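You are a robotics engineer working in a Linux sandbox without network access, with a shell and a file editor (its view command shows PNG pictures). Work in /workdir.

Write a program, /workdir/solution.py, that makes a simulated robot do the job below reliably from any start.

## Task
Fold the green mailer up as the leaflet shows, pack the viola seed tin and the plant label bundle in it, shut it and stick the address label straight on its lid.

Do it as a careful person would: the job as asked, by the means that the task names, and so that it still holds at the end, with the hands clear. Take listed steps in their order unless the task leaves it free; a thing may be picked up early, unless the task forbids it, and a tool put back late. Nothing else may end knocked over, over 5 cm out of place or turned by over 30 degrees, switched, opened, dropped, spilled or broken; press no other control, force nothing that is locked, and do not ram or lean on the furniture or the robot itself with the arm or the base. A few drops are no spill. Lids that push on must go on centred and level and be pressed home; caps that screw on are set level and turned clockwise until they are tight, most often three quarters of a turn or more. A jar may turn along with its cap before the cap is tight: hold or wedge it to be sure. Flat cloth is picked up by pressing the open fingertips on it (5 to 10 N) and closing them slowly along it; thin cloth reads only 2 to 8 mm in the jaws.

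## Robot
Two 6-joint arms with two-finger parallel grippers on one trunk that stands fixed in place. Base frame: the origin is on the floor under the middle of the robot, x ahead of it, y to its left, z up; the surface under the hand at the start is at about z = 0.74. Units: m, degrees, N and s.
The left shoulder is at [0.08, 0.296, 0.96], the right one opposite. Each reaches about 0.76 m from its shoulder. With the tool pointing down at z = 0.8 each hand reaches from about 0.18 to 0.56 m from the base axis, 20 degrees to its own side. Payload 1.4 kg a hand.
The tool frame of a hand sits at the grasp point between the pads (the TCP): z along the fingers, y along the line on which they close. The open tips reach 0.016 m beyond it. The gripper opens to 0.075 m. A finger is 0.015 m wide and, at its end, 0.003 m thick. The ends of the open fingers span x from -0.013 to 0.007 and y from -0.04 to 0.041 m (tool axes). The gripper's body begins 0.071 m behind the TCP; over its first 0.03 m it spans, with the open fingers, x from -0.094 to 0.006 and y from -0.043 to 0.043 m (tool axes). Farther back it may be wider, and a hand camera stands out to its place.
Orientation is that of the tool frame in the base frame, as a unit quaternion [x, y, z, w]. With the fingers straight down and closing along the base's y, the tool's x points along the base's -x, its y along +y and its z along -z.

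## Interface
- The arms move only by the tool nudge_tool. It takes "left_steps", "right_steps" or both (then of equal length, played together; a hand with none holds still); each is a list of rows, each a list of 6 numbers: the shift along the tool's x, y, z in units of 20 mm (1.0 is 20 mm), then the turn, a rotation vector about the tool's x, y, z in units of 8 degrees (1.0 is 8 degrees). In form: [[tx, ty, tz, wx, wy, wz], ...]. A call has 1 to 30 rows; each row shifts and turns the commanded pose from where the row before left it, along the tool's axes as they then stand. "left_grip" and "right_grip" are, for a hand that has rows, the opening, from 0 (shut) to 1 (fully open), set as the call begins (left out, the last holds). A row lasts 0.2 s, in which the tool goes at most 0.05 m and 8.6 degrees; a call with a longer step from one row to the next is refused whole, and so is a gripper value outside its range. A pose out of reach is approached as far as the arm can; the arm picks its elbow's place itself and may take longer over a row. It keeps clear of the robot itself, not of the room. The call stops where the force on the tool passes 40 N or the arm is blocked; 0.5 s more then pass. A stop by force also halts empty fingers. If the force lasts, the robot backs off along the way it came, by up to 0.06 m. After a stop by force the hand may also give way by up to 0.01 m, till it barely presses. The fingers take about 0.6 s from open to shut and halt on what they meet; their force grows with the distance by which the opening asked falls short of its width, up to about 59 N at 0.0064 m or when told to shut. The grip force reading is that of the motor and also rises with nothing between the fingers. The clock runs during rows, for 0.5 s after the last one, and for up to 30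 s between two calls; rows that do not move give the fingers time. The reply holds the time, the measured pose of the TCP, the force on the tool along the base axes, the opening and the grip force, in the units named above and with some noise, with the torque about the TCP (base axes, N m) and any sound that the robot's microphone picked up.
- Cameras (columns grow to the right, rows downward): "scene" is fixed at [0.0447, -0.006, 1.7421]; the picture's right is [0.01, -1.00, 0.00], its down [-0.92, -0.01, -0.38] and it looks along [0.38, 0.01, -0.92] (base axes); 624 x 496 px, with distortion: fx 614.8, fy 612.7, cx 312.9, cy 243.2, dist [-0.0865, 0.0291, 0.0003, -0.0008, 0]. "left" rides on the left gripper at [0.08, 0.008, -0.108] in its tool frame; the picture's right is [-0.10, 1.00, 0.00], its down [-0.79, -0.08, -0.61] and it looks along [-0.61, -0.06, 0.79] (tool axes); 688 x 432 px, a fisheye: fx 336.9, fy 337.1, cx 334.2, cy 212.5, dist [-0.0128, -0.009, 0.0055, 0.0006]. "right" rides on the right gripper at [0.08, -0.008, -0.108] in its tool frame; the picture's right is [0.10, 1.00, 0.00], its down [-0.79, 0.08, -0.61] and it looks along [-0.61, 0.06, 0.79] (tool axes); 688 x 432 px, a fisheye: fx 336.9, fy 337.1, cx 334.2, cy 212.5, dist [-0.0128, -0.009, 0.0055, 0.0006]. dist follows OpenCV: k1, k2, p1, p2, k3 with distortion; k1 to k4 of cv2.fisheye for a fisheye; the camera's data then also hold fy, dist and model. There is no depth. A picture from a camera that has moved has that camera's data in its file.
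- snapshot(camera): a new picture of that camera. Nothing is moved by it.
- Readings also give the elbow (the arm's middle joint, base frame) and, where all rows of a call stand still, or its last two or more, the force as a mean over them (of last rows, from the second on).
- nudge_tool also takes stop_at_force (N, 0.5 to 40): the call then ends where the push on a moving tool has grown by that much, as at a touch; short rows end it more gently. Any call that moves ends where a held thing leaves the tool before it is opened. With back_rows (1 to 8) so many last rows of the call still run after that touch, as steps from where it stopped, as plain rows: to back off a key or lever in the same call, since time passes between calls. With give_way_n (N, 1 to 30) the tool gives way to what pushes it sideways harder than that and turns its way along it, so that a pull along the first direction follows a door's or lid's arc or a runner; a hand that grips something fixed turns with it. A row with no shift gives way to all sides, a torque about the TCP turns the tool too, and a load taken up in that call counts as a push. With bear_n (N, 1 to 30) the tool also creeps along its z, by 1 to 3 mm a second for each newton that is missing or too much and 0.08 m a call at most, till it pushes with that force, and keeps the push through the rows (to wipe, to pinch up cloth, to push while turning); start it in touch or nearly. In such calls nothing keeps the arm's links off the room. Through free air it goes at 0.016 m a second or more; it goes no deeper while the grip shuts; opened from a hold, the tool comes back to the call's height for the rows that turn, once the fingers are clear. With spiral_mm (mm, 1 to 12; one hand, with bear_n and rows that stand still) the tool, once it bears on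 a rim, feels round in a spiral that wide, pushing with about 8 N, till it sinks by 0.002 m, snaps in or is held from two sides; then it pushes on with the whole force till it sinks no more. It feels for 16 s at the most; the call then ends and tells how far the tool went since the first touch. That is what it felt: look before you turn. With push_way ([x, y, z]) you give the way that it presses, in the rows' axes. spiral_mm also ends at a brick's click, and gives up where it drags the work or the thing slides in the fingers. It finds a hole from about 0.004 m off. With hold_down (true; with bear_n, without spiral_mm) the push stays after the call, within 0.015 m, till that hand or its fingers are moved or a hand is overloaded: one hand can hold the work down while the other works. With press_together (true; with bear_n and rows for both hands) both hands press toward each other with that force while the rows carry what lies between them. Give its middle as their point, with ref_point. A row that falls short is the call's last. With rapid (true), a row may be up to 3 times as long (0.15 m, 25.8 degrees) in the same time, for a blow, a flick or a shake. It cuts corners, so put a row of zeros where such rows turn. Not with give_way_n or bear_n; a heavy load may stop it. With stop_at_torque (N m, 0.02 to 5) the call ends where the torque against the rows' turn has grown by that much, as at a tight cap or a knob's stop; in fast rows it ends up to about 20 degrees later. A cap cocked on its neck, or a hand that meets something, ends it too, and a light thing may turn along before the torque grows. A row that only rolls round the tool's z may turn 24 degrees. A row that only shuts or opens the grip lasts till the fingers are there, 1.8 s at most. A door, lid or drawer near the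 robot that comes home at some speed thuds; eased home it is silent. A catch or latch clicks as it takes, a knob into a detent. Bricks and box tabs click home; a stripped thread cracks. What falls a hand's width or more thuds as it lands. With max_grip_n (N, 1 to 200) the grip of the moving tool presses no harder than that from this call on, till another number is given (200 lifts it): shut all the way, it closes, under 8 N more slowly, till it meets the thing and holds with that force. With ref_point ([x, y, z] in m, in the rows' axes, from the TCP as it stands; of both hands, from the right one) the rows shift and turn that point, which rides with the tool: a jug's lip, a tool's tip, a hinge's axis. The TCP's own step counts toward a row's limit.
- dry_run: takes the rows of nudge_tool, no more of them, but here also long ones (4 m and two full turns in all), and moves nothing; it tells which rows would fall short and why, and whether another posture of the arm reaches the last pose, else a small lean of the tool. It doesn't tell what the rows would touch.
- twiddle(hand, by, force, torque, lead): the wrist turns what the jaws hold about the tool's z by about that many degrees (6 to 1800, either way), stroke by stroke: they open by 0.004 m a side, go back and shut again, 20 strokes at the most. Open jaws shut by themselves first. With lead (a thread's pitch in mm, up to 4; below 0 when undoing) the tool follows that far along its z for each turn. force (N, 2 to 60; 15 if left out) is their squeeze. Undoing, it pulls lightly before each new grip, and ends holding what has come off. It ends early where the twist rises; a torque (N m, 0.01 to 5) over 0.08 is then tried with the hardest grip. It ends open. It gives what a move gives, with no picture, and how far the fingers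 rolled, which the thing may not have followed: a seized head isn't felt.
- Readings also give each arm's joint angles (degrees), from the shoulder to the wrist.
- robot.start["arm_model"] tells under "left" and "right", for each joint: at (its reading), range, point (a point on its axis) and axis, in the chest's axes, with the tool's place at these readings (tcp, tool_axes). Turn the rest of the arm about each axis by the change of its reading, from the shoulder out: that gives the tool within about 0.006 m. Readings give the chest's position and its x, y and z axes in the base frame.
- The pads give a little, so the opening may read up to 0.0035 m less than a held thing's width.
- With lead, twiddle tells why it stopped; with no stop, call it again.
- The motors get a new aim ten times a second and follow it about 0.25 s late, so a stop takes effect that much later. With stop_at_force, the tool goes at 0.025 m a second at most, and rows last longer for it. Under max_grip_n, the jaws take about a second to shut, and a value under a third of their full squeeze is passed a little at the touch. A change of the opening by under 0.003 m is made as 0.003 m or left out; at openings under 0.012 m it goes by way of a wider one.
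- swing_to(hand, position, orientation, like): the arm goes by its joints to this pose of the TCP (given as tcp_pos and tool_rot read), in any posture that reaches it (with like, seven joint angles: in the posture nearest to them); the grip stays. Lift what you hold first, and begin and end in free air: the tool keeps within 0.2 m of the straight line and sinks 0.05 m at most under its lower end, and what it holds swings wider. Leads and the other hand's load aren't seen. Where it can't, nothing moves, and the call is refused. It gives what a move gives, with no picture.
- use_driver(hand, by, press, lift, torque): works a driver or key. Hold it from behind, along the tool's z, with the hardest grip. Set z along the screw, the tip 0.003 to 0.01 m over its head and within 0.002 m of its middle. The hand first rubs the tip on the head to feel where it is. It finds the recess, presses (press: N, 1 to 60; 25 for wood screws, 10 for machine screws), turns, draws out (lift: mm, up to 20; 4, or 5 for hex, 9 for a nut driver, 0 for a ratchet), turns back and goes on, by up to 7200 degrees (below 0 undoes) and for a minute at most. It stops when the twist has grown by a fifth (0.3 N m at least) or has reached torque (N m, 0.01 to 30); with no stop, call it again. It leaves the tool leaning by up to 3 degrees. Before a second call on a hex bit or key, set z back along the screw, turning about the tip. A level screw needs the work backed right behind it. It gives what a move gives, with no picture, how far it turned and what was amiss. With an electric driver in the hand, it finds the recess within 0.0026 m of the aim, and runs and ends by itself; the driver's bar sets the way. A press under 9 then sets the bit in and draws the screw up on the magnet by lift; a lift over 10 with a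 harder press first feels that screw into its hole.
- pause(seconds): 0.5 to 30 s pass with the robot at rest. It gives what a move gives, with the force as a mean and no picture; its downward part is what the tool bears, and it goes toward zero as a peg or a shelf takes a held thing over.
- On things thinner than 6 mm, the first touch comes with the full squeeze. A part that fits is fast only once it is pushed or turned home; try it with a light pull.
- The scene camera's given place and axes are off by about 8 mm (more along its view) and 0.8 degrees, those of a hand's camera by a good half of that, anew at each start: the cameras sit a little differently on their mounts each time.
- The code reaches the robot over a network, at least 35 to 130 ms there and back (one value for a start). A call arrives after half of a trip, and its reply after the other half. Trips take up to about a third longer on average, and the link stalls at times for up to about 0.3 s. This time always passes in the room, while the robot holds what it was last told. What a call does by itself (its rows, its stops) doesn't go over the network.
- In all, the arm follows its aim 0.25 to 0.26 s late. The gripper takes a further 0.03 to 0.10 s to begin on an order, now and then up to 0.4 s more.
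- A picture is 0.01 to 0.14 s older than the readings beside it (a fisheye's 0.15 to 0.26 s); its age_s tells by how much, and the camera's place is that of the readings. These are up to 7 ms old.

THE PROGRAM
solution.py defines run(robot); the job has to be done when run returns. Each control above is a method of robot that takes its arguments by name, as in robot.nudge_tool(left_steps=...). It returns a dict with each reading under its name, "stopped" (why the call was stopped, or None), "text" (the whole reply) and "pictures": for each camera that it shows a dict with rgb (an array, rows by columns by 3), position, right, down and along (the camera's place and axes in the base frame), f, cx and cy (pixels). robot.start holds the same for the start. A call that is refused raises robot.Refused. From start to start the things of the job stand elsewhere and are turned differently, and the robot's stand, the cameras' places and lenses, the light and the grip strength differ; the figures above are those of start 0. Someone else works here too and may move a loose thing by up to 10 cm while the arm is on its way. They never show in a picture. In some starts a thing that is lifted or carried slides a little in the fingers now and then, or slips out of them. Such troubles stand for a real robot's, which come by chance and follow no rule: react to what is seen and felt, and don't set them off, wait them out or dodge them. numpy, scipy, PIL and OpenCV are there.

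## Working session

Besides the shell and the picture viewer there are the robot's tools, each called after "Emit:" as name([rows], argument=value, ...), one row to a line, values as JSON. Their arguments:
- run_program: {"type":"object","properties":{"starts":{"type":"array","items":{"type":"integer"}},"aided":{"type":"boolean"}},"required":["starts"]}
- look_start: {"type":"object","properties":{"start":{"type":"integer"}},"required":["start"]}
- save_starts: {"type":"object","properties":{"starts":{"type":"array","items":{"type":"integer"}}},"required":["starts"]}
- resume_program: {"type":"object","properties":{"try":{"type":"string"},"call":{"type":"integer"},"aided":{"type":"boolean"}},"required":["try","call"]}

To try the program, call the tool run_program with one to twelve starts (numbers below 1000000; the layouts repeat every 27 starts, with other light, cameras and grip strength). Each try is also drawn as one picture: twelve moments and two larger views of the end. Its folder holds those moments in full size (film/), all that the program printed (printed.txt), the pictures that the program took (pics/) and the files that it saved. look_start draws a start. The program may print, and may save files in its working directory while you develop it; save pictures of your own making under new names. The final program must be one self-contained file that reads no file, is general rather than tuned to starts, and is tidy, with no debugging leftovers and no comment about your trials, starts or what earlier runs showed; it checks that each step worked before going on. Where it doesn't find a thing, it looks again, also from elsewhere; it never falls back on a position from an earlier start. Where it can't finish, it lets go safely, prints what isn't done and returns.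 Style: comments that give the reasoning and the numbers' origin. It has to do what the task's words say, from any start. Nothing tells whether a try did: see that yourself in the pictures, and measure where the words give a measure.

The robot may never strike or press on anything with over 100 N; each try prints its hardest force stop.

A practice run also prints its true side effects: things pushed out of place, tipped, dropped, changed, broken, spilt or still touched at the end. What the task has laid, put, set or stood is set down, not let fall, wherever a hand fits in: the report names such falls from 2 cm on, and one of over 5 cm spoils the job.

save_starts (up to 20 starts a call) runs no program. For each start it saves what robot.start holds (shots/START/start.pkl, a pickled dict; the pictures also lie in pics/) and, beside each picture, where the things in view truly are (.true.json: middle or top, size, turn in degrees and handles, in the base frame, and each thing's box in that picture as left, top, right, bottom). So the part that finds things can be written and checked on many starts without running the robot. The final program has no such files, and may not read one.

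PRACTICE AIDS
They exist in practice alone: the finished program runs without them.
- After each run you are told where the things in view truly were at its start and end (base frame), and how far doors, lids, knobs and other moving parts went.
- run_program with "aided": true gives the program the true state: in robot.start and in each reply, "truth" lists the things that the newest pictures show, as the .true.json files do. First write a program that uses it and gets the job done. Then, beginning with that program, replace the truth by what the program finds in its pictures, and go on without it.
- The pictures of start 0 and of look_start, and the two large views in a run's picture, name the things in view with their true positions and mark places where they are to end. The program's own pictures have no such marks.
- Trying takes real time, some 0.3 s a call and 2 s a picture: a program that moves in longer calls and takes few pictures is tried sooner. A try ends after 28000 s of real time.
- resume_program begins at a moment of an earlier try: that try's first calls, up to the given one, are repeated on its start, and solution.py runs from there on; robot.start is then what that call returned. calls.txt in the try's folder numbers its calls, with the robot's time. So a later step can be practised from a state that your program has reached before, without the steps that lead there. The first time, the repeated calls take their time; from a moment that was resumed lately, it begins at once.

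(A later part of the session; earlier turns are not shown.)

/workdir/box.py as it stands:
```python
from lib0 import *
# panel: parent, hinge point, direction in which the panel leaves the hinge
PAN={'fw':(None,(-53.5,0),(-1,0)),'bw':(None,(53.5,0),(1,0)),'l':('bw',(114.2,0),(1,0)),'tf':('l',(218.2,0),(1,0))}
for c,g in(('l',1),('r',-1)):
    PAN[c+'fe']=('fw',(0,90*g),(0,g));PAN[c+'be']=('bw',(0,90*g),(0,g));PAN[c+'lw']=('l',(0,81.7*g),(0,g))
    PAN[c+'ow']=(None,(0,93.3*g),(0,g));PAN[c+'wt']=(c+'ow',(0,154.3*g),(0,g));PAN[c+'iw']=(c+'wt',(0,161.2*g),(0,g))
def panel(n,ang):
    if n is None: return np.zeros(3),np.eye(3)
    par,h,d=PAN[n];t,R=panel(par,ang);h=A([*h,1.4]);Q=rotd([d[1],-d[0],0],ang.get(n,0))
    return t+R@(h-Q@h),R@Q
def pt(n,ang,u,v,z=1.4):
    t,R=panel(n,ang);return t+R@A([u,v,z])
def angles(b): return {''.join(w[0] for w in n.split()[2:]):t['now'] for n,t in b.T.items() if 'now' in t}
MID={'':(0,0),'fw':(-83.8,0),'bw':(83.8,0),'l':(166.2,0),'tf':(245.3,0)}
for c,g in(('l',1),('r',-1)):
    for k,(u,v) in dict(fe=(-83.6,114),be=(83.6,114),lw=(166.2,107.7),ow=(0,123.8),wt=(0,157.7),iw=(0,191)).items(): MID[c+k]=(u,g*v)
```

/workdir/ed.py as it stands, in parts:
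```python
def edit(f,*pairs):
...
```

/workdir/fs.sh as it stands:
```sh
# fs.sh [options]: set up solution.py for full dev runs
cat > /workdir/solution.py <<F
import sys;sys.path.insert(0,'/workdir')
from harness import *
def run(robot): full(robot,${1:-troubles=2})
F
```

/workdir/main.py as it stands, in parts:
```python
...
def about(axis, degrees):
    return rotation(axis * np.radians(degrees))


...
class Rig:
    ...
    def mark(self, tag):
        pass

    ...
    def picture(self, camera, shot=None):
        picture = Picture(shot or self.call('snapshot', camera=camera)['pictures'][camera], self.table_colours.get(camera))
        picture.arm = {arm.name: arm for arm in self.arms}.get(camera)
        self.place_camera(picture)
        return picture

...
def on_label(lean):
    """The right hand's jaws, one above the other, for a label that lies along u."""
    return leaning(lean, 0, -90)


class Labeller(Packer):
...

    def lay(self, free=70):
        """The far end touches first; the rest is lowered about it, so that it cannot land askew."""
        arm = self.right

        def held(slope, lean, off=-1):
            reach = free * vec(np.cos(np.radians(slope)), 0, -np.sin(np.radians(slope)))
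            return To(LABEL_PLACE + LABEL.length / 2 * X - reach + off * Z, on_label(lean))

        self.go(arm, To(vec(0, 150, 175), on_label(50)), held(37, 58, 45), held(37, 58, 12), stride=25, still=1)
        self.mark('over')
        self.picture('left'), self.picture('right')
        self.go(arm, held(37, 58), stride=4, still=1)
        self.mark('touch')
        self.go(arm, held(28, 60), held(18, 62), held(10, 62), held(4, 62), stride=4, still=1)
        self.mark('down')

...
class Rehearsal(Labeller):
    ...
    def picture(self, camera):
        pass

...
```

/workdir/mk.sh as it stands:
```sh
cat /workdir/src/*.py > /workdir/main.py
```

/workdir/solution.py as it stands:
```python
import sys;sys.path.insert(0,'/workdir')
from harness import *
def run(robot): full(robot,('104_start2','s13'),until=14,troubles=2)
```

```bash
cd /workdir && cat src/A_job.py harness.py
```

```text
# ---------------------------------------------------------------------------- the whole job

NOMINAL = (400, 0, 0)
POSE_TICKS = np.arange(260, 471, 10), np.arange(-195, 196, 15), np.arange(-36, 37, 4)
POSES, POSE_SHAPE = grid(*POSE_TICKS), tuple(map(len, POSE_TICKS))
# The room wanted at each joint's ends, and how much a degree less counts. A straight elbow has no
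# reach left for a push; a wrist at its end merely holds the hand a little askew.
EASY_LOW, EASY_HIGH = JOINT_LOW + np.radians([5, 5, 25, 5, 5, 0]), JOINT_HIGH - np.radians([5, 5, 3, 5, 5, 0])
JOINT_WEIGHT = vec(1, 1, 0.35, 0.5, 0.5, 0.15)


def placed(points, poses):
    """Points of the mailer at its nominal pose, with the mailer at each of these poses."""
    axes = Rotation.from_euler('z', poses[:, 2:], degrees=True).as_matrix()
    return (points - flat_frame(*NOMINAL)[0]) @ axes.transpose(0, 2, 1) + (poses * [1, 1, 0] + TABLE_Z * Z)[:, None]


def thinned(rows, step):
    """One row from each cell of that size."""
    return np.unique(np.rint(rows / step), axis=0, return_index=True)[1]


def cell_of(poses):
    cells = np.rint((poses - POSES[0]) / [ticks[1] - ticks[0] for ticks in POSE_TICKS]).astype(int)
    return np.ravel_multi_index(np.moveaxis(cells, -1, 0), POSE_SHAPE, mode='clip')


def steps_from(pose, free):
    """How many cells away each pose is, going through free ones only."""
    steps = np.full(POSE_SHAPE, np.inf)
    steps.flat[cell_of(pose)] = 0
    for _ in range(60):
        steps = np.minimum(steps, np.where(free.reshape(POSE_SHAPE), ndimage.minimum_filter(steps, 3) + 1, np.inf))
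    return steps.ravel()


class Rehearsal(Labeller):
    """Goes through a step without the robot, to tell what it would be like with the mailer elsewhere."""

    def __init__(self, job, step, *arguments):
        self.__dict__.update(job.__dict__)
        self.left, self.right = self.arms = copy(job.left), copy(job.right)
        self.mailer, self.notes = Mailer(NOMINAL, job.mailer.angles), {arm: [] for arm in self.arms}
        self.card = [self.mailer.dots()]
        self.move({arm: [READY._replace(push=0)] for arm in self.arms}, gap=OPEN / 2)
        step(self, *[getattr(self, a.name) if isinstance(a, Arm) else a for a in arguments])

    def move(self, paths, frame=None, tip=TIP, gap=None, **_):
        for arm, steps in paths.items():
            arm.gap = arm.gap if gap is None else gap
            for step in steps:
                end, tool, arm.push = arm.goal(step, frame or self.mailer.frame, arm.mirror @ tip)
                arm.aim = tcp, _ = end - tool @ arm.mirror @ tip, tool
                arm.q = arm.joints_for(tcp, tool)
                fingers = [[x, side * (arm.gap / 2 + y), z, r] for x, y, z, r in FINGER_BALLS for side in (-1, 1)]
                balls = np.vstack([fingers, HAND_BALLS])
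                balls[:, :3] = tcp + balls[:, :3] @ tool.T
                self.notes[arm].append((tcp, tool, balls, chest_guards(*arm.command(arm.q, arm.push, arm.mirror @ tip))))

    def look(self, *_):
        self.mailer, self.expected = self.mailer.with_angles(**self.expected), {}
        self.card.append(self.mailer.dots())

    def picture(self, camera):
        pass

    def press_side(self, arm):
        pass

    def call(self, control, **arguments):
        pass

    def check(self, ok, complaint):
        pass

    def costs(self, poses, reaching_in=False):
        """For each pose, the sum of the squares of what is lacking in reach and in room."""
        if len(poses) > 600:  # in batches, to spare memory
            return np.concatenate([self.costs(part, reaching_in) for part in np.array_split(poses, 20)])
        card, elbow_room = np.vstack(self.card), 55 * reaching_in
        card = card[thinned(card, 22)]
        lacks = [0.5 * (22 + elbow_room - self.room.clearance(placed(card, poses), elbow_room).min(1)),
                 0.5 * (10 + self.room.lookup(self.room.outside, placed(self.mailer.edges[0, :4, 0], poses)).max(1))]
        turns, standing = Rotation.from_euler('z', poses[:, 2:], degrees=True).as_matrix(), KDTree(self.card[0])
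        for arm, notes in self.notes.items():
            tcps, tools, balls, guards = map(np.array, zip(*notes))
            some = thinned(np.c_[tcps, 150 * tools.reshape(-1, 9)], 30)
            hand = placed(tcps[some], poses), turns[:, None] @ tools[some]
            q, motor = arm.joints_for(*hand), arm.motor(*hand)
            lacks += list((JOINT_WEIGHT * np.degrees(np.maximum(EASY_LOW - q, q - EASY_HIGH)).max(1)).T)
            lacks.append(0.5 * (14 - arm.chest_room(placed(guards[some].reshape(-1, 3), poses).reshape(len(poses), -1, 4, 3)).min(1)))
            balls = balls.reshape(-1, 4)
            balls = balls[thinned(balls, 16)]
            lacks.append(0.5 * (10 - (self.room.clearance(placed(balls[:, :3], poses)) - balls[:, 3]).min(1)))
            lacks.append(0.5 * (10 + MOTOR_RADIUS - self.room.clearance(motor).min(1)))
            # Where the motor stands depends on the way to the shoulder, so it may meet the upright lid.
            beside_lid = (motor - (poses * [1, 1, 0] + TABLE_Z * Z)[:, None]) @ turns + self.mailer.frame[0]
            lacks.append(0.5 * (4 + 11 * reaching_in + MOTOR_RADIUS - standing.query(beside_lid, distance_upper_bound=50)[0].min(1)))
            pressing = balls[balls[:, 2] < TABLE_Z + 12, :3]
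            lacks.append(0.5 * (15 + self.room.lookup(self.room.outside, placed(pressing, poses)).max(1, initial=-99)))
        self.lacks = np.maximum(lacks, 0)
        return (self.lacks ** 2).sum(0)


class Job(Labeller):

    def __init__(self, robot):
        super().__init__(robot)
        self.done = []

    def place_for(self, step, options, reaching_in=False):
        """Shift the mailer to where that step has reach and room enough, unless it has so here.
        options are the arguments that the step may be given; the best of them is returned."""
        for thing in self.loose:
            self.notice(thing, self.pictures, 130)
        self.room.update(self.pictures)
        needs, costs = [Rehearsal(self, step, *option) for option in options], None
        for patience in (9, 30, 80, np.inf):  # each further shift has to be worth more
            staying = [need.costs(self.mailer.pose[None], reaching_in)[0] for need in needs]
            self.planned(needs[np.argmin(staying)], self.mailer.pose, reaching_in)
            if min(staying) < patience:
                break
            if costs is None:  # a shift misses by about a cell, so the neighbours count too
                costs = np.min([ndimage.uniform_filter(need.costs(POSES, reaching_in).reshape(POSE_SHAPE), 3)
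                                for need in needs], 0).ravel()
            if not self.shift(costs, min(staying) - patience):
                break
        return options[np.argmin(staying)]

    def shift(self, costs, limit):
        """To the pose that costs least, round what is in the way; not if that costs over the limit."""
        ways = self.ways_to_shift()
        trials = [Rehearsal(self, *way, vec(*NOMINAL)) for way in ways]
        at_end = np.array([trial.costs(POSES) for trial in trials])
        card = trials[0].card[0][thinned(trials[0].card[0], 22)]
        room = self.room.clearance(placed(card, POSES)).min(1)
        free = room >= min(18, room[cell_of(self.mailer.pose)])
        away = steps_from(self.mailer.pose, free)
        costs = costs + at_end.min(0) / 2 + (away / 9) ** 2 + norm((POSES - NOMINAL) / (40, 60, 16)) ** 2
        goal = POSES[costs.argmin()]
        if costs.min() > limit + 3:
            return False
        to_go = steps_from(goal, free) + norm((POSES - goal) / (100, 100, 30))
        for _ in range(3):
            here = self.mailer.pose
            straight = free[cell_of(here + np.linspace(0.15, 1, 12)[:, None, None] * (POSES - here))].all(0)
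            efforts = at_end + [trial.costs(here[None]) for trial in trials]
            best = np.where(straight, to_go + np.sqrt(at_end.min(0)) / 10, np.inf).argmin()
            self.planned(None, POSES[best], goal)
            way, *how = ways[efforts[:, best].argmin()]
            way(self, *how, POSES[best])
            if to_go[best] < 2:
                break
        return True

    def planned(self, *_):
        pass

    def report(self, text):
        print(text)

    def room_at(self, arm, step):
        centres, radii = arm.balls(arm.joints_at(step, self.mailer.frame))
        return (self.room.clearance(centres) - radii).min()

    def withdraw(self):
        """Take the push out, let go of the card and draw the hands back along their fingers, then
        out to the sides. A hand that cannot go yet tries again once the other has gone."""
        for arm in self.arms:
            arm.resync(arm.sent)
        for arm in 2 * sorted(self.arms, key=lambda arm: arm is self.carrier()):
            try:
                self.move({hand: [To(rows=4)] for hand in self.arms})
                point, turn = arm.local(arm.aim, self.mailer.frame, TIP)
                if point[2] < 100 or point[1] < 150 and point[2] < 230:
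                    ways = [To(point - back * turn[:, 2] + up * Z) for back, up in ((70, 10), (50, 40), (30, 70))]
                    self.go(arm, To(rows=2), max(ways, key=lambda way: min(15, self.room_at(arm, way))), stride=12,
                            gap=None if arm is self.carrier() else min(OPEN, arm.gap + 14))
                u, v, z = self.at(arm)
                self.go(arm, To(vec(u, max(v, READY.point[1]), max(z, 100))))
            except Trouble as trouble:
                self.report(f'While backing off: {trouble}.')
                arm.resync(arm.sent)

    def back_off(self):
        """After a mishap the creases may be anywhere, so it takes a good look."""
        if self.room is None:
            return self.park(*self.arms)
        self.withdraw()
        for arm in self.arms:
            self.settle(arm)
        self.look(*self.side_views(*[arm for arm in self.arms if arm is not self.carrier()]), unsure=True)

    def give_up(self):
        if self.room is not None:
            self.withdraw()
            if self.carrier():
                self.put_back()
        self.park(*self.arms)

    def attempt(self, title, step, options, tries=5):
        for count in range(tries):
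            try:
                if count:
                    self.back_off()
                if step in (Job.survey, Job.pack, Job.label):  # these see to the mailer's place themselves
                    step(self, *options[0])
                else:
                    step(self, *self.place_for(step, options))
                self.done.append(title)
                return
            except Trouble as trouble:
                self.report(f'While trying to {title}: {trouble}.')
        raise Trouble(f'{tries} tries to {title} failed')

    def steps(self):
        """Each with the arguments that it may be given: where there is a choice, either hand."""
        left, right = [(self.left,)], [(self.right,)]
        open_sides = [(arm,) for arm in self.arms if arm.own('outer') not in self.locked]
        begun = [(arm,) for arm, in open_sides if self.mailer and self.angles(arm)['top'] + self.angles(arm)['inner'] > 12]
        prised = [(arm,) for arm in self.arms if self.mailer and self.angles(arm)['wing'] > 12]  # the overfold flattens it again
        return [('find everything', Job.survey, [()]),
                ('lift the back wall', Job.lift_back_wall, prised or left + right),
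                ('fold the back wall', Job.overfold_back_wall, prised or left + right),
                ('fold the front wall', Job.fold_front_wall, left + right),
                ('fold the right ears', Job.fold_ears, right),
                ('fold the left ears', Job.fold_ears, left),
                ('fold one side wall', Job.fold_side, begun or open_sides),
                ('fold the other side wall', Job.fold_side, open_sides),
                ('pack the seed tin', Job.pack, [(TIN,)]),
                ('pack the label bundle', Job.pack, [(BUNDLE,)]),
                ('fold the tuck flap', Job.fold_tuck, left + right),
                ('fold the left wing', Job.fold_wing, left),
                ('fold the right wing', Job.fold_wing, right),
                ('shut the lid', Job.shut, left + right),
                ('stick on the label', Job.label, [()])]

    def finish(self):
        try:
            while len(self.done) < len(self.steps()):
                self.attempt(*self.steps()[len(self.done)])
            print('The mailer is folded, packed, shut and labelled.')
        except (Trouble, ArithmeticError, ValueError, cv2.error) as trouble:
            print(f'Giving up: {trouble}. Not done:', ', '.join(title for title, *_ in self.steps() if title not in self.done))
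            with suppress(Trouble):
                self.give_up()


def run(robot):
    Job(robot).finish()
"dev harness: logging, checkpoints, truth"
import sys,os,pickle,time,traceback,numpy as np
sys.path.insert(0,'/workdir')
import main
from main import *
np.set_printoptions(suppress=True,linewidth=200,precision=1)
SHORT={'fw':'front','bw':'back','l':'lid','tf':'tuck'}
for c,s in(('l',''),('r','_r')):
    for k,v in dict(fe='front_ear',be='back_ear',lw='wing',ow='outer',wt='top',iw='inner').items(): SHORT[c+k]=v+s
LONG={v:k for k,v in SHORT.items()}
import box
MID={SHORT.get(k,'floor'):v for k,v in box.MID.items()}
def brief(an,low=2.5): return ' '.join(f'{LONG[k]}={v:.0f}' for k,v in an.items() if abs(v)>=low)
class Spy:
    def __init__(s,robot):
        s.robot=robot;s.start=robot.start;s.Refused=robot.Refused;s.n=0;s.T={};s.age={};s.f=open('log.txt','w');s.logs=[];s.upd(robot.start);s.clock=0;s.looks=[]
    def say(s,*a): print(*a,file=s.f,flush=True)
    def upd(s,r):
        for t in r.get('truth',[]): s.T[t['name']]=t;s.age[t['name']]=s.n
    def __getattr__(s,name):
        def f(**k):
            try: r=getattr(s.robot,name)(**k)
            except s.robot.Refused as e: s.n+=1;s.say('  ! refused',s.n,name,str(e)[:150]);raise
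            s.n+=1
            if name=='snapshot': s.upd(r)
            s.clock=r.get('clock',s.clock)
            for l in r['text'].split('\n'):
                if any(w in l for w in('heard','reach','short','stopped','leant','thud')): s.say('  !',s.n,l[:130])
            s.logs.append((name,k,{a:b for a,b in r.items() if a!='pictures'},s.n));return r
        return f
    def mailer(s,prior,age=3):
        "true mailer from the middles of its panels; unseen creases keep the prior"
        an=dict(prior.angles);obs={};known=set()
        for n,t in s.T.items():
            if s.n-s.age[n]<age and n.startswith('green mailer') and 'inside' not in n and 'centre' in t:
                k=SHORT.get(''.join(w[0] for w in n.split()[2:]),'floor');obs[k]=np.array(t['centre'])*1000
                if 'now' in t: an[k]=t['now'];known.add(k)
        if len(obs)<2: return prior,known
        free=[k for k in CREASES if k not in known];a0=np.array([an[k] for k in free],float)
        def res(x):
            a=dict(an,**dict(zip(free,x[3:])));o,R=flat_frame(*x[:3])
            return np.r_[np.concatenate([R@spot(k,*MID[k],**a)+o-p for k,p in obs.items()]),(x[3:]-a0)*0.01]
        x=least_squares(res,np.r_[prior.pose,a0]).x
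        return Mailer(x[:3],dict(an,**dict(zip(free,x[3:])))),known
def slim(p):
    "a picture small enough to keep"
    q=Picture.__new__(Picture);q.__dict__.update({k:v for k,v in p.__dict__.items() if k in('focal','middle','fisheye','lens','eye','axes','told','table_colour')})
    return dict(q.__dict__,raw=cv2.imencode('.png',p.raw)[1],arm=p.arm.name if p.arm else None)
def unslim(d):
    p=Picture(dict(f=d['focal'][0],fy=d['focal'][1],cx=d['middle'][0],cy=d['middle'][1],model='fisheye' if d['fisheye'] else '',dist=d['lens'],position=d['eye']/1000,right=d['axes'][:,0],down=d['axes'][:,1],along=d['axes'][:,2],rgb=cv2.imdecode(d['raw'],1)),d['table_colour'])
    p.raw=cv2.imdecode(d['raw'],1);p.arm=d['arm'];return p
def dev(cls,cheat=True,marks=True):
    class Dev(cls):
        def picture(s,camera,shot=None):
            shot=shot or s.call('snapshot',camera=camera)['pictures'][camera]
            p=super().picture(camera,shot);p.raw=shot['rgb'];return p
        def true(s,age=3):
            s.truth,s.known=s.robot.mailer(getattr(s,'truth',s.mailer),age);return s.truth
        def track(s,pictures,spans,unsure):
            true=s.true(3);prior=s.mailer;t=time.time()
            m=true if cheat else super().track(pictures,spans,unsure)
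            s.robot.looks.append(dict(n=s.robot.n,pictures=[slim(p) for p in pictures],spans=spans,prior=(prior.pose,prior.angles),true=(true.pose,true.angles),known=s.known,got=(m.pose,m.angles),locked=set(s.locked)))
            if not hasattr(s,'bias'): s.bias=m.pose-true.pose
            e=m.pose-true.pose-s.bias;bad=' '.join(f'{LONG[k]}={m.angles[k]:.0f}({true.angles[k]:.0f})' for k in CREASES if k in s.known and k not in s.locked and abs(m.angles[k]-true.angles[k])>6)
            s.robot.say(s.robot.n,'LOOK',np.round(m.pose).astype(int),s.changed(m.angles),*(['POSE',e] if norm(e*[1,1,2])>3.5 else []),*(['ERR',bad] if bad else []),*([f'ex {x:.2f}'] if (x:=explained(m,pictures))<0.85 else []))
            return m
        def true_frame(s,name,z=TABLE_Z):
            t=s.robot.T[name];c=np.array(t['centre'])*1000
            return flat_frame(c[0],c[1],t['yaw']+(0 if t['size'][0]>t['size'][1] else 90),z)
        def tell(s,*names):
            o,ax=s.true().frame
            for n in names:
                t=s.robot.T[n];s.robot.say('     ',n,(np.array(t['centre'])*1000-o)@ax,'yaw',round(t['yaw']-s.truth.pose[2],1),'tilt',t['tilt'],'age',s.robot.n-s.robot.age[n])
        def changed(s,an):
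            old=getattr(s,'said',{});new={k:v for k,v in an.items() if abs(v-old.get(k,0))>=2.5};s.said={**old,**new}
            return brief(new,0)
        def mark(s,tag):
            if not marks: return
            s.robot.snapshot(camera='scene');t=s.true(1);b=getattr(s,'bias',np.zeros(3));d=s.mailer.frame[1].T@(t.frame[0]+b*[1,1,0]-s.mailer.frame[0])
            hands=' '.join(f"{a.name[0].upper()}{np.round(s.at(a)).astype(int)}{np.round(s.at(a)-s.aimed_at(a)).astype(int)}g{a.gap:.1f}" for a in s.arms if s.at(a)[1]<185 or s.at(a)[2]<100)
            s.robot.say(s.robot.n,' ',tag,s.changed({k:t.angles[k] for k in s.known}),'| d',np.round(d[:2]),round(t.pose[2]+b[2]-s.mailer.pose[2]),hands)
    return Dev
def save(job,name):
    d={k:v for k,v in job.__dict__.items() if k!='robot' and not callable(v)}
    pickle.dump((d,job.robot.n),open(f'{name}.ck','wb'));job.robot.say('== checkpoint',name,'call',job.robot.n,'clock',job.robot.clock)
def load(cls,robot,f):
    import glob
    job=cls.__new__(cls);d,n=pickle.load(open(glob.glob(f)[0],'rb'));job.__dict__.update(d);job.robot=robot;robot.n=n
    for a in job.arms: a.read(robot.start)
    return job
def guard(spy,f):
    try: f()
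    except Exception: spy.say(traceback.format_exc()[-700:])
    finally: pickle.dump(spy.logs,open('logs.pkl','wb'));pickle.dump(spy.looks,open('looks.pkl','wb'))
LACKS=['card','path','floor']+[a+b for a in 'LR' for b in('j0','j1','j2','j3','j4','j5','chest','room','edge')]
def lacks(n,i):
    names=['card','floor']+[a+b for a in 'LR' for b in('j0','j1','j2','j3','j4','j5','chest','room','motor','lid','edge')]
    return ' '.join(f'{k}={v:.0f}' for k,v in zip(names,n.lacks[:,i]) if v>=1.5)
class Stop(Exception): pass
def devjob(marks=True,until=None,troubles=99):
    class J(dev(Job,False,marks)):
        def planned(s,n,pose,x):
            if n is None: s.robot.say('   plan ->',pose,*(['for',x] if norm(pose-x) else []))
            elif n.costs(pose[None],x)[0]>4: s.robot.say('   plan',pose.round(),lacks(n,0))
        def attempt(s,title,*a,**k):
            i=len(s.done)
            if until is not None and i>until: raise Stop
            if i: save(s,f's{i}',title)
            return super().attempt(title,*a,**k)
        def report(s,text):
            s.robot.say(s.robot.n,'TROUBLE',text);print(s.robot.n,text);s.ntroubles=getattr(s,'ntroubles',0)+1
            if s.ntroubles>troubles: raise Stop
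    return J
def save(job,name,title=''):
    d={k:v for k,v in job.__dict__.items() if k not in('robot','ntroubles') and not callable(v)}
    d['pictures']=d.get('pictures',[])[:1]
    pickle.dump((d,job.robot.n),open(f'{name}.ck','wb'));job.robot.say('==',name,title,'call',job.robot.n,'clock',job.robot.clock)
def guard(spy,f):
    try: f()
    except Stop: pass
    except Exception: spy.say(traceback.format_exc()[-700:]);print('CRASH')
    finally: pickle.dump(spy.logs,open('logs.pkl','wb'));pickle.dump(spy.looks,open('looks.pkl','wb'))
def full(robot,ck=None,**k):
    spy=Spy(robot);J=devjob(**k)
    def f():
        j=load(J,spy,f'/workdir/runs/{ck[0]}*/{ck[1]}.ck') if ck else J(spy)
        j.finish()
    guard(spy,f)
```

```bash
cd /workdir && cat ed.py && python3 - <<'E'
from ed import edit
edit('9_label',
('''    def lay(self, free=70):
        """The far end touches first; the rest is lowered about it, so that it cannot land askew."""
        arm = self.right

        def held(slope, lean, off=-1):
            reach = free * vec(np.cos(np.radians(slope)), 0, -np.sin(np.radians(slope)))
            return To(LABEL_PLACE + LABEL.length / 2 * X - reach + off * Z, on_label(lean))

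        self.go(arm, To(vec(0, 150, 175), on_label(50)), held(37, 58, 45), held(37, 58, 12), stride=25, still=1)
        self.mark('over')
        self.picture('left'), self.picture('right')
        self.go(arm, held(37, 58), stride=4, still=1)
''','''    def lay(self, free=LABEL.length - 15):
        """The far end touches first; the rest is lowered about it, so that it cannot land askew."""
        arm, twist = self.right, 0

        def held(slope, lean, off=-1):
            return To(LABEL_PLACE + LABEL.length / 2 * X - free * about(Y, slope) @ X + off * Z, on_label(lean) @ about(Y, twist))

        self.go(arm, To(vec(0, 150, 175), on_label(50)), held(37, 58, 45), held(37, 58, 12), stride=25, still=1)
        # It may have swivelled between the pads. Under 3 degrees, that is as likely the picture's error.
        middle = MIRROR @ held(37, 58, 12).point + (free - LABEL.length / 2) * about(Y, 37) @ X
        seen = self.sight_at(LOOSE_LABEL, [self.picture('scene')], middle, 25, about(Y, 37))
        self.mark(f'score {seen.score:.2f} {seen.shift} {seen.yaw:.1f}')
        if seen.score > 0.7 and 3 < abs(seen.yaw) < 30:
            twist = seen.yaw
            self.go(arm, held(37, 58, 12), still=1)
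        self.go(arm, held(37, 58), stride=4, still=1)
'''))
edit('A_job',('''    def picture(self, camera):
        pass
''','''    def picture(self, camera):
        pass

    def sight_at(self, *_):
        return Sighting(0, None, np.zeros(3), 0)
'''))
E
sh fs.sh troubles=4; python3 -c "import main"
```

```text
def edit(f,*pairs):
    "(old,new) or (from,upto,new)"
    s=open(f'/workdir/src/{f}.py').read()
    for p in pairs:
        if len(p)==2:
            assert s.count(p[0])==1,(f,p[0],s.count(p[0]));s=s.replace(*p)
        else:
            a=s.index(p[0]);b=s.index(p[1],a) if p[1] else len(s);s=s[:a]+p[2]+s[b:]
    open(f'/workdir/src/{f}.py','w').write(s)
    import os;os.system('sh /workdir/mk.sh')
```

Emit:
run_program(starts=[13,15,16,18,19,20,21,22,23,24,25,26], aided=true)

```text
start 13: the program ran to its end; ended at 1063 s after 553 calls; force stops 0; side effects: none; picture: runs/106_start13/film.png
truly, at the start (base frame, m): green mailer middle [0.351, 0.188, 0.741], turned -94.0 degrees; viola seed tin middle [0.361, 0.48, 0.748], turned 113.0 degrees; green mailer inside top [0.355, 0.188, 0.743], turned -94.0 degrees; plant label bundle middle [0.606, 0.406, 0.748], turned -110.0 degrees; address label middle [0.612, -0.243, 0.815], turned -65.0 degrees; green mailer right inner wall middle [0.337, -0.003, 0.741], turned to 0.0 degrees (shut 90.0, open 0.0); green mailer right front ear middle [0.26, 0.081, 0.741], turned to -0.0 degrees (shut 90.0, open 0.0); green mailer right wall top middle [0.339, 0.031, 0.741], turned to 0.0 degrees (shut 90.0, open 0.0); green mailer right outer wall middle [0.342, 0.064, 0.741], turned to -0.0 degrees (shut 90.0, open 0.0); green mailer right back ear middle [0.425, 0.069, 0.741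], turned to 0.0 degrees (shut 90.0, open 0.0); green mailer front wall middle [0.268, 0.194, 0.741], turned to -0.0 degrees (shut 90.0, open 0.0); green mailer left front ear middle [0.278, 0.307, 0.741], turned to -0.0 degrees (shut 90.0, open 0.0); green mailer left outer wall middle [0.361, 0.312, 0.741], turned to -0.0 degrees (shut 90.0, open 0.0); green mailer left wall top middle [0.363, 0.345, 0.741], turned to 0.0 degrees (shut 90.0, open 0.0); green mailer left inner wall middle [0.366, 0.379, 0.741], turned to 0.0 degrees (shut 90.0, open 0.0); green mailer back wall middle [0.435, 0.182, 0.741], turned to -0.0 degrees (shut 90.0, open 0.0)
truly, at the end (base frame, m): address label middle [0.369, -0.056, 0.802], turned -91.0 degrees; green mailer left wall top middle [0.37, 0.054, 0.803], turned to 77.0 degrees (shut 90.0, open 0.0); green mailer right wall top middle [0.367, -0.127, 0.802], turned to 91.2 degrees (shut 90.0, open 0.0); green mailer left outer wall middle [0.37, 0.057, 0.772], turned to 89.7 degrees (shut 90.0, open 0.0); green mailer right outer wall middle [0.367, -0.13, 0.772], turned to 89.6 degrees (shut 90.0, open 0.0); green mailer left inner wall middle [0.37, 0.05, 0.774], turned to 102.1 degrees (shut 90.0, open 0.0); green mailer right lid wing middle [0.369, -0.119, 0.778], turned to 89.0 degrees (shut 90.0, open 0.0); green mailer right inner wall middle [0.367, -0.123, 0.772], turned to 88.1 degrees (shut 90.0, open 0.0); green mailer lid middle [0.369, -0.037, 0.8], turned to 91.5 degrees (shut 90.0, open 0.0); green mailer front wall middle [0.315, -0.036, 0.772], turned to 89.3 degrees (shut 90.0, open 0.0); green mailer tuck flap middle [0.318, -0.036, 0.771], turned to 88.1 degrees (shut 90.0, open 0.0); green mailer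 back wall middle [0.421, -0.037, 0.772], turned to 91.1 degrees (shut 90.0, open 0.0); label feeder middle [0.648, -0.226, 0.777], turned -65.0 degrees
truly, parts that move: green mailer right inner wall turns from 90 (shut) to 0 (open) degrees: 0 at the start, 0 to 109.4 on the way, 88.1 at the end; green mailer right front ear turns from 90 (shut) to 0 (open) degrees: -0 at the start, -34.3 to 152.9 on the way, 89.5 at the end; green mailer right wall top turns from 90 (shut) to 0 (open) degrees: 0 at the start, -0.2 to 99 on the way, 91.2 at the end; green mailer right outer wall turns from 90 (shut) to 0 (open) degrees: -0 at the start, -3.3 to 90.5 on the way, 89.6 at the end; green mailer right back ear turns from 90 (shut) to 0 (open) degrees: 0 at the start, -28.2 to 161.4 on the way, 89.5 at the end; green mailer front wall turns from 90 (shut) to 0 (open) degrees: -0 at the start, -0.1 to 145.7 on the way, 89.3 at the end; green mailer left front ear turns from 90 (shut) to 0 (open) degrees: -0 at the start, -25.9 to 161.2 on the way, 89.5 at the end; green mailer left outer wall turns from 90 (shut) to 0 (open) degrees: -0 at the start, -0.1 to 90.6 on the way, 89.7 at the end
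The mailer is folded, packed, shut and labelled.

start 15: the program ran to its end; ended at 664 s after 311 calls; force stops 0; side effects: sp box is still touched; picture: runs/106_start15/film.png
truly, at the start (base frame, m): green mailer middle [0.365, 0.149, 0.741], turned -111.0 degrees; viola seed tin middle [0.273, 0.47, 0.748], turned -131.0 degrees; green mailer inside top [0.368, 0.147, 0.743], turned -111.0 degrees; plant label bundle middle [0.537, 0.429, 0.748], turned -106.0 degrees; address label middle [0.515, -0.128, 0.815], turned -94.0 degrees; green mailer right wall top middle [0.308, 0.002, 0.741], turned to 0.0 degrees (shut 90.0, open 0.0); green mailer right inner wall middle [0.296, -0.03, 0.741], turned to 0.0 degrees (shut 90.0, open 0.0); green mailer right outer wall middle [0.32, 0.033, 0.741], turned to -0.0 degrees (shut 90.0, open 0.0); green mailer right front ear middle [0.247, 0.073, 0.741], turned to -0.0 degrees (shut 90.0, open 0.0); green mailer left front ear middle [0.328, 0.284, 0.741], turned to -0.0 degrees (shut 90.0, open 0.0); green mailer left inner wall middle [0.433, 0.327, 0.741], turned to 0.0 degrees (shut 90.0, open 0.0); green mailer left wall top middle [0.421, 0.296, 0.741], turned to 0.0 degrees (shut 90.0, open 0.0); green mailer left outer wall middle [0.409, 0.265, 0.741], turned to -0.0 degrees (shut 90.0, open 0.0); green mailer right back ear middle [0.401, 0.013, 0.741], turned to 0.0 degrees (shut 90.0, open 0.0); green mailer front wall middle [0.286, 0.179, 0.741], turned to 0.0 degrees (shut 90.0, open 0.0); green mailer left back ear middle [0.482, 0.225, 0.741], turned to 0.0 degrees (shut 90.0, open 0.0)
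truly, at the end (base frame, m): green mailer middle [0.29, -0.239, 0.742], turned -21.0 degrees; viola seed tin middle [0.234, 0.447, 0.748], turned -140.0 degrees; green mailer inside top [0.291, -0.235, 0.743], turned -21.0 degrees; plant label bundle middle [0.537, 0.429, 0.748], turned -106.0 degrees; address label middle [0.515, -0.128, 0.815], turned -94.0 degrees; green mailer right front ear middle [0.365, -0.357, 0.742], turned to 1.0 degrees (shut 90.0, open 0.0); green mailer right outer wall middle [0.405, -0.284, 0.742], turned to 0.0 degrees (shut 90.0, open 0.0); green mailer front wall middle [0.259, -0.317, 0.742], turned to 0.1 degrees (shut 90.0, open 0.0); green mailer right wall top middle [0.436, -0.296, 0.744], turned to 40.3 degrees (shut 90.0, open 0.0); green mailer right inner wall middle [0.459, -0.306, 0.766], turned to 1.1 degrees (shut 90.0, open 0.0); green mailer right back ear middle [0.42, -0.216, 0.766], turned to -5.6 degrees (shut 90.0, open 0.0); green mailer back wall middle [0.314, -0.176, 0.769], turned to 62.3 degrees (shut 90.0, open 0.0); green mailer tuck flap middle [0.362, -0.054, 0.765], turned to 56.4 degrees (shut 90.0, open 0.0); green mailer right lid wing middle [0.434, -0.157, 0.774], turned to 0.6 degrees (shut 90.0, open 0.0); green mailer left lid wing middle [0.242, -0.078, 0.78], turned to 19.9 degrees (shut 90.0, open 0.0); green mailer left front ear middle [0.154, -0.275, 0.742], turned to 1.1 degrees (shut 90.0, open 0.0)
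truly, parts that move: green mailer right wall top turns from 90 (shut) to 0 (open) degrees: 0 at the start, 0 to 57.4 on the way, 40.3 at the end; green mailer right inner wall turns from 90 (shut) to 0 (open) degrees: 0 at the start, 0 to 12.7 on the way, 1.1 at the end; green mailer right outer wall turns from 90 (shut) to 0 (open) degrees: -0 at the start, -58.5 to 0.9 on the way, 0 at the end; green mailer right front ear turns from 90 (shut) to 0 (open) degrees: -0 at the start, -0 to 1.4 on the way, 1 at the end; green mailer left front ear turns from 90 (shut) to 0 (open) degrees: -0 at the start, -0 to 1.2 on the way, 1.1 at the end; green mailer left inner wall turns from 90 (shut) to 0 (open) degrees: 0 at the start, 0 to 0 on the way, -0 at the end; green mailer left wall top turns from 90 (shut) to 0 (open) degrees: 0 at the start, 0 to 16.9 on the way, 16.9 at the end; green mailer left outer wall turns from 90 (shut) to 0 (open) degrees: -0 at the start, -3.9 to 5.1 on the way, 4.9 at the end
125 While trying to fold the back wall: a move stopped in row 30 (right hand): the arm was blocked.
171 While trying to fold the back wall: the mailer was not under the hand.
216 While trying to fold the back wall: the mailer was not under the hand.
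266 While trying to fold the back wall: a move stopped in row 3 (left hand): the held thing left the tool.
311 While trying to fold the back wall: the mailer was not under the hand.

start 16: the program ran to its end; ended at 1198 s after 626 calls; force stops 0; side effects: none; picture: runs/106_start16/film.png
truly, at the start (base frame, m): green mailer middle [0.244, 0.044, 0.741], turned -83.0 degrees; viola seed tin middle [0.441, 0.274, 0.748], turned -28.0 degrees; green mailer inside top [0.248, 0.044, 0.743], turned -83.0 degrees; plant label bundle middle [0.472, 0.398, 0.748], turned -174.0 degrees; address label middle [0.403, -0.346, 0.815], turned -64.0 degrees; green mailer right outer wall middle [0.259, -0.079, 0.741], turned to -0.0 degrees (shut 90.0, open 0.0); green mailer right wall top middle [0.264, -0.113, 0.741], turned to 0.0 degrees (shut 90.0, open 0.0); green mailer left back ear middle [0.312, 0.167, 0.741], turned to 0.0 degrees (shut 90.0, open 0.0); green mailer right back ear middle [0.34, -0.058, 0.741], turned to 0.0 degrees (shut 90.0, open 0.0); green mailer left lid wing middle [0.396, 0.168, 0.741], turned to 0.0 degrees (shut 90.0, open 0.0); green mailer right inner wall middle [0.268, -0.146, 0.741], turned to 0.0 degrees (shut 90.0, open 0.0); green mailer right front ear middle [0.176, -0.079, 0.741], turned to -0.0 degrees (shut 90.0, open 0.0); green mailer left wall top middle [0.224, 0.2, 0.741], turned to 0.0 degrees (shut 90.0, open 0.0); green mailer left inner wall middle [0.22, 0.233, 0.741], turned to 0.0 degrees (shut 90.0, open 0.0); green mailer back wall middle [0.327, 0.054, 0.741], turned to -0.0 degrees (shut 90.0, open 0.0); green mailer left outer wall middle [0.229, 0.167, 0.741], turned to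 -0.0 degrees (shut 90.0, open 0.0)
truly, at the end (base frame, m): green mailer middle [0.384, 0.018, 0.741], turned -89.0 degrees; address label middle [0.389, -0.002, 0.802], turned -88.0 degrees; green mailer right wall top middle [0.386, -0.072, 0.802], turned to 90.8 degrees (shut 90.0, open 0.0); green mailer left wall top middle [0.382, 0.109, 0.803], turned to 82.4 degrees (shut 90.0, open 0.0); green mailer right outer wall middle [0.386, -0.075, 0.772], turned to 89.5 degrees (shut 90.0, open 0.0); green mailer left outer wall middle [0.382, 0.112, 0.772], turned to 89.6 degrees (shut 90.0, open 0.0); green mailer left inner wall middle [0.382, 0.105, 0.773], turned to 96.8 degrees (shut 90.0, open 0.0); green mailer right inner wall middle [0.386, -0.068, 0.772], turned to 88.5 degrees (shut 90.0, open 0.0); green mailer left lid wing middle [0.383, 0.101, 0.778], turned to 89.0 degrees (shut 90.0, open 0.0); green mailer right lid wing middle [0.387, -0.06, 0.778], turned to 99.7 degrees (shut 90.0, open 0.0); label feeder middle [0.439, -0.328, 0.777], turned -64.0 degrees; green mailer lid middle [0.384, 0.018, 0.8], turned to 91.5 degrees (shut 90.0, open 0.0); green mailer front wall middle [0.33, 0.017, 0.772], turned to 89.4 degrees (shut 90.0, open 0.0); green mailer back wall middle [0.437, 0.02, 0.772], turned to 91.1 degrees (shut 90.0, open 0.0); leaflet middle [0.685, 0.144, 0.873], turned -90.0 degrees; blue blotter middle [0.393, 0.585, 0.751], turned -89.0 degrees
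truly, parts that move: green mailer right outer wall turns from 90 (shut) to 0 (open) degrees: -0 at the start, -0.1 to 90.5 on the way, 89.5 at the end; green mailer right wall top turns from 90 (shut) to 0 (open) degrees: 0 at the start, 0 to 99.4 on the way, 90.8 at the end; green mailer left back ear turns from 90 (shut) to 0 (open) degrees: 0 at the start, -57.2 to 164.6 on the way, 89.5 at the end; green mailer right back ear turns from 90 (shut) to 0 (open) degrees: 0 at the start, -57.2 to 169.6 on the way, 89.5 at the end; green mailer left lid wing turns from 90 (shut) to 0 (open) degrees: 0 at the start, -35 to 164.8 on the way, 89 at the end; green mailer right inner wall turns from 90 (shut) to 0 (open) degrees: 0 at the start, 0 to 110.2 on the way, 88.5 at the end; green mailer right front ear turns from 90 (shut) to 0 (open) degrees: -0 at the start, -20.1 to 156.1 on the way, 89.5 at the end; green mailer left wall top turns from 90 (shut) to 0 (open) degrees: 0 at the start, -1 to 97.3 on the way, 82.4 at the end
The mailer is folded, packed, shut and labelled.

start 18: the program ran to its end; ended at 1120 s after 572 calls; force stops 0; side effects: none; picture: runs/106_start18/film.png
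truly, at the start (base frame, m): green mailer middle [0.361, 0.026, 0.741], turned -80.0 degrees; viola seed tin middle [0.336, 0.333, 0.748], turned -84.0 degrees; green mailer inside top [0.365, 0.027, 0.743], turned -80.0 degrees; plant label bundle middle [0.573, 0.271, 0.748], turned 88.0 degrees; address label middle [0.583, -0.3, 0.815], turned -84.0 degrees; green mailer left inner wall middle [0.327, 0.214, 0.741], turned to 0.0 degrees (shut 90.0, open 0.0); green mailer left wall top middle [0.333, 0.182, 0.741], turned to 0.0 degrees (shut 90.0, open 0.0); green mailer left outer wall middle [0.339, 0.148, 0.741], turned to -0.0 degrees (shut 90.0, open 0.0); green mailer left front ear middle [0.259, 0.123, 0.741], turned to -0.0 degrees (shut 90.0, open 0.0); green mailer left back ear middle [0.422, 0.152, 0.741], turned to 0.0 degrees (shut 90.0, open 0.0); green mailer right front ear middle [0.3, -0.1, 0.741], turned to -0.0 degrees (shut 90.0, open 0.0); green mailer front wall middle [0.278, 0.011, 0.741], turned to 0.0 degrees (shut 90.0, open 0.0); green mailer right outer wall middle [0.383, -0.096, 0.741], turned to -0.0 degrees (shut 90.0, open 0.0); green mailer right wall top middle [0.389, -0.129, 0.741], turned to 0.0 degrees (shut 90.0, open 0.0); green mailer right inner wall middle [0.395, -0.162, 0.741], turned to 0.0 degrees (shut 90.0, open 0.0); green mailer left lid wing middle [0.506, 0.158, 0.741], turned to 0.0 degrees (shut 90.0, open 0.0)
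truly, at the end (base frame, m): address label middle [0.394, -0.017, 0.802], turned -92.0 degrees; green mailer left wall top middle [0.396, 0.092, 0.803], turned to 82.1 degrees (shut 90.0, open 0.0); green mailer right wall top middle [0.39, -0.088, 0.802], turned to 91.7 degrees (shut 90.0, open 0.0); green mailer left outer wall middle [0.396, 0.095, 0.772], turned to 89.6 degrees (shut 90.0, open 0.0); green mailer right outer wall middle [0.389, -0.092, 0.772], turned to 89.6 degrees (shut 90.0, open 0.0); green mailer left inner wall middle [0.396, 0.088, 0.773], turned to 97.1 degrees (shut 90.0, open 0.0); green mailer left lid wing middle [0.397, 0.084, 0.778], turned to 89.0 degrees (shut 90.0, open 0.0); green mailer right inner wall middle [0.39, -0.085, 0.772], turned to 87.6 degrees (shut 90.0, open 0.0); green mailer right lid wing middle [0.391, -0.08, 0.778], turned to 91.8 degrees (shut 90.0, open 0.0); green mailer lid middle [0.393, 0.002, 0.8], turned to 91.4 degrees (shut 90.0, open 0.0); green mailer front wall middle [0.339, 0.004, 0.772], turned to 89.3 degrees (shut 90.0, open 0.0); green mailer back wall middle [0.445, 0.0, 0.772], turned to 91.1 degrees (shut 90.0, open 0.0); label feeder middle [0.623, -0.296, 0.777], turned -84.0 degrees; cover card middle [0.408, 0.535, 0.751], turned -89.0 degrees; pink blotter middle [0.323, 0.535, 0.751], turned -91.0 degrees; batten rest middle [0.456, 0.535, 0.744], turned -90.0 degrees
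truly, parts that move: green mailer left inner wall turns from 90 (shut) to 0 (open) degrees: 0 at the start, 0 to 106.9 on the way, 97.1 at the end; green mailer left wall top turns from 90 (shut) to 0 (open) degrees: 0 at the start, 0 to 99.1 on the way, 82.1 at the end; green mailer left outer wall turns from 90 (shut) to 0 (open) degrees: -0 at the start, -0.3 to 90.5 on the way, 89.6 at the end; green mailer left front ear turns from 90 (shut) to 0 (open) degrees: -0 at the start, -27.9 to 164.1 on the way, 89.5 at the end; green mailer left back ear turns from 90 (shut) to 0 (open) degrees: 0 at the start, -27.3 to 165.5 on the way, 89.5 at the end; green mailer right front ear turns from 90 (shut) to 0 (open) degrees: -0 at the start, -33.6 to 156.4 on the way, 89.5 at the end; green mailer front wall turns from 90 (shut) to 0 (open) degrees: 0 at the start, -0.1 to 146.7 on the way, 89.3 at the end; green mailer right outer wall turns from 90 (shut) to 0 (open) degrees: -0 at the start, -6.6 to 90.4 on the way, 89.6 at the end
The mailer is folded, packed, shut and labelled.

start 19: the program ran to its end; ended at 1162 s after 591 calls; force stops 0; side effects: none; picture: runs/106_start19/film.png
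truly, at the start (base frame, m): green mailer middle [0.359, 0.004, 0.741], turned -106.0 degrees; viola seed tin middle [0.331, 0.298, 0.748], turned 172.0 degrees; green mailer inside top [0.363, 0.003, 0.743], turned -106.0 degrees; plant label bundle middle [0.542, 0.203, 0.748], turned 145.0 degrees; address label middle [0.509, -0.252, 0.815], turned -119.0 degrees; green mailer right front ear middle [0.248, -0.081, 0.741], turned to -0.0 degrees (shut 90.0, open 0.0); green mailer left inner wall middle [0.413, 0.188, 0.741], turned to 0.0 degrees (shut 90.0, open 0.0); green mailer left wall top middle [0.404, 0.156, 0.741], turned to 0.0 degrees (shut 90.0, open 0.0); green mailer right outer wall middle [0.324, -0.114, 0.741], turned to -0.0 degrees (shut 90.0, open 0.0); green mailer front wall middle [0.279, 0.028, 0.741], turned to 0.0 degrees (shut 90.0, open 0.0); green mailer left outer wall middle [0.394, 0.123, 0.741], turned to -0.0 degrees (shut 90.0, open 0.0); green mailer left front ear middle [0.312, 0.137, 0.741], turned to -0.0 degrees (shut 90.0, open 0.0); green mailer right wall top middle [0.315, -0.147, 0.741], turned to 0.0 degrees (shut 90.0, open 0.0); green mailer right inner wall middle [0.306, -0.179, 0.741], turned to 0.0 degrees (shut 90.0, open 0.0); green mailer right back ear middle [0.407, -0.128, 0.741], turned to 0.0 degrees (shut 90.0, open 0.0); green mailer left back ear middle [0.471, 0.09, 0.741], turned to 0.0 degrees (shut 90.0, open 0.0)
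truly, at the end (base frame, m): address label middle [0.385, -0.055, 0.802], turned -95.0 degrees; green mailer right wall top middle [0.375, -0.122, 0.802], turned to 91.8 degrees (shut 90.0, open 0.0); green mailer left wall top middle [0.389, 0.057, 0.803], turned to 82.6 degrees (shut 90.0, open 0.0); green mailer right outer wall middle [0.375, -0.126, 0.772], turned to 89.6 degrees (shut 90.0, open 0.0); green mailer left outer wall middle [0.389, 0.061, 0.772], turned to 89.6 degrees (shut 90.0, open 0.0); green mailer right inner wall middle [0.375, -0.119, 0.772], turned to 87.5 degrees (shut 90.0, open 0.0); green mailer left inner wall middle [0.389, 0.054, 0.773], turned to 96.7 degrees (shut 90.0, open 0.0); green mailer left lid wing middle [0.389, 0.05, 0.778], turned to 89.0 degrees (shut 90.0, open 0.0); green mailer right lid wing middle [0.377, -0.111, 0.778], turned to 99.7 degrees (shut 90.0, open 0.0); green mailer lid middle [0.382, -0.032, 0.8], turned to 91.5 degrees (shut 90.0, open 0.0); label feeder middle [0.544, -0.272, 0.777], turned -119.0 degrees; green mailer front wall middle [0.328, -0.028, 0.772], turned to 89.3 degrees (shut 90.0, open 0.0); green mailer tuck flap middle [0.331, -0.028, 0.771], turned to 88.1 degrees (shut 90.0, open 0.0); green mailer back wall middle [0.435, -0.037, 0.772], turned to 91.1 degrees (shut 90.0, open 0.0); cover card middle [0.358, 0.535, 0.751], turned -89.0 degrees; batten rest middle [0.406, 0.535, 0.744], turned -90.0 degrees
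truly, parts that move: green mailer right front ear turns from 90 (shut) to 0 (open) degrees: -0 at the start, -31.6 to 157.4 on the way, 89.5 at the end; green mailer left inner wall turns from 90 (shut) to 0 (open) degrees: 0 at the start, -0.1 to 110.8 on the way, 96.7 at the end; green mailer left wall top turns from 90 (shut) to 0 (open) degrees: 0 at the start, 0 to 99 on the way, 82.6 at the end; green mailer right outer wall turns from 90 (shut) to 0 (open) degrees: -0 at the start, -0.1 to 90.5 on the way, 89.6 at the end; green mailer front wall turns from 90 (shut) to 0 (open) degrees: 0 at the start, 0 to 147.8 on the way, 89.3 at the end; green mailer left outer wall turns from 90 (shut) to 0 (open) degrees: -0 at the start, -6.3 to 90.5 on the way, 89.6 at the end; green mailer left front ear turns from 90 (shut) to 0 (open) degrees: -0 at the start, -35.6 to 160.8 on the way, 89.5 at the end; green mailer right wall top turns from 90 (shut) to 0 (open) degrees: 0 at the start, 0 to 98.8 on the way, 91.8 at the end
The mailer is folded, packed, shut and labelled.

start 20: the program ran to its end; ended at 1497 s after 761 calls; force stops 1, the hardest at 40 N; side effects: none; picture: runs/106_start20/film.png
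truly, at the start (base frame, m): green mailer middle [0.354, -0.013, 0.741], turned -99.0 degrees; viola seed tin middle [0.385, 0.361, 0.748], turned -176.0 degrees; green mailer inside top [0.358, -0.014, 0.743], turned -99.0 degrees; plant label bundle middle [0.57, 0.198, 0.748], turned 178.0 degrees; address label middle [0.306, -0.396, 0.815], turned -65.0 degrees; green mailer left inner wall middle [0.386, 0.175, 0.741], turned to 0.0 degrees (shut 90.0, open 0.0); green mailer left wall top middle [0.38, 0.142, 0.741], turned to 0.0 degrees (shut 90.0, open 0.0); green mailer left outer wall middle [0.374, 0.109, 0.741], turned to -0.0 degrees (shut 90.0, open 0.0); green mailer left front ear middle [0.291, 0.112, 0.741], turned to -0.0 degrees (shut 90.0, open 0.0); green mailer left back ear middle [0.454, 0.085, 0.741], turned to 0.0 degrees (shut 90.0, open 0.0); green mailer right front ear middle [0.254, -0.112, 0.741], turned to -0.0 degrees (shut 90.0, open 0.0); green mailer right outer wall middle [0.334, -0.136, 0.741], turned to -0.0 degrees (shut 90.0, open 0.0); green mailer front wall middle [0.271, 0.001, 0.741], turned to 0.0 degrees (shut 90.0, open 0.0); green mailer right wall top middle [0.328, -0.169, 0.741], turned to 0.0 degrees (shut 90.0, open 0.0); green mailer right inner wall middle [0.322, -0.202, 0.741], turned to 0.0 degrees (shut 90.0, open 0.0); green mailer left lid wing middle [0.536, 0.062, 0.741], turned to 0.0 degrees (shut 90.0, open 0.0)
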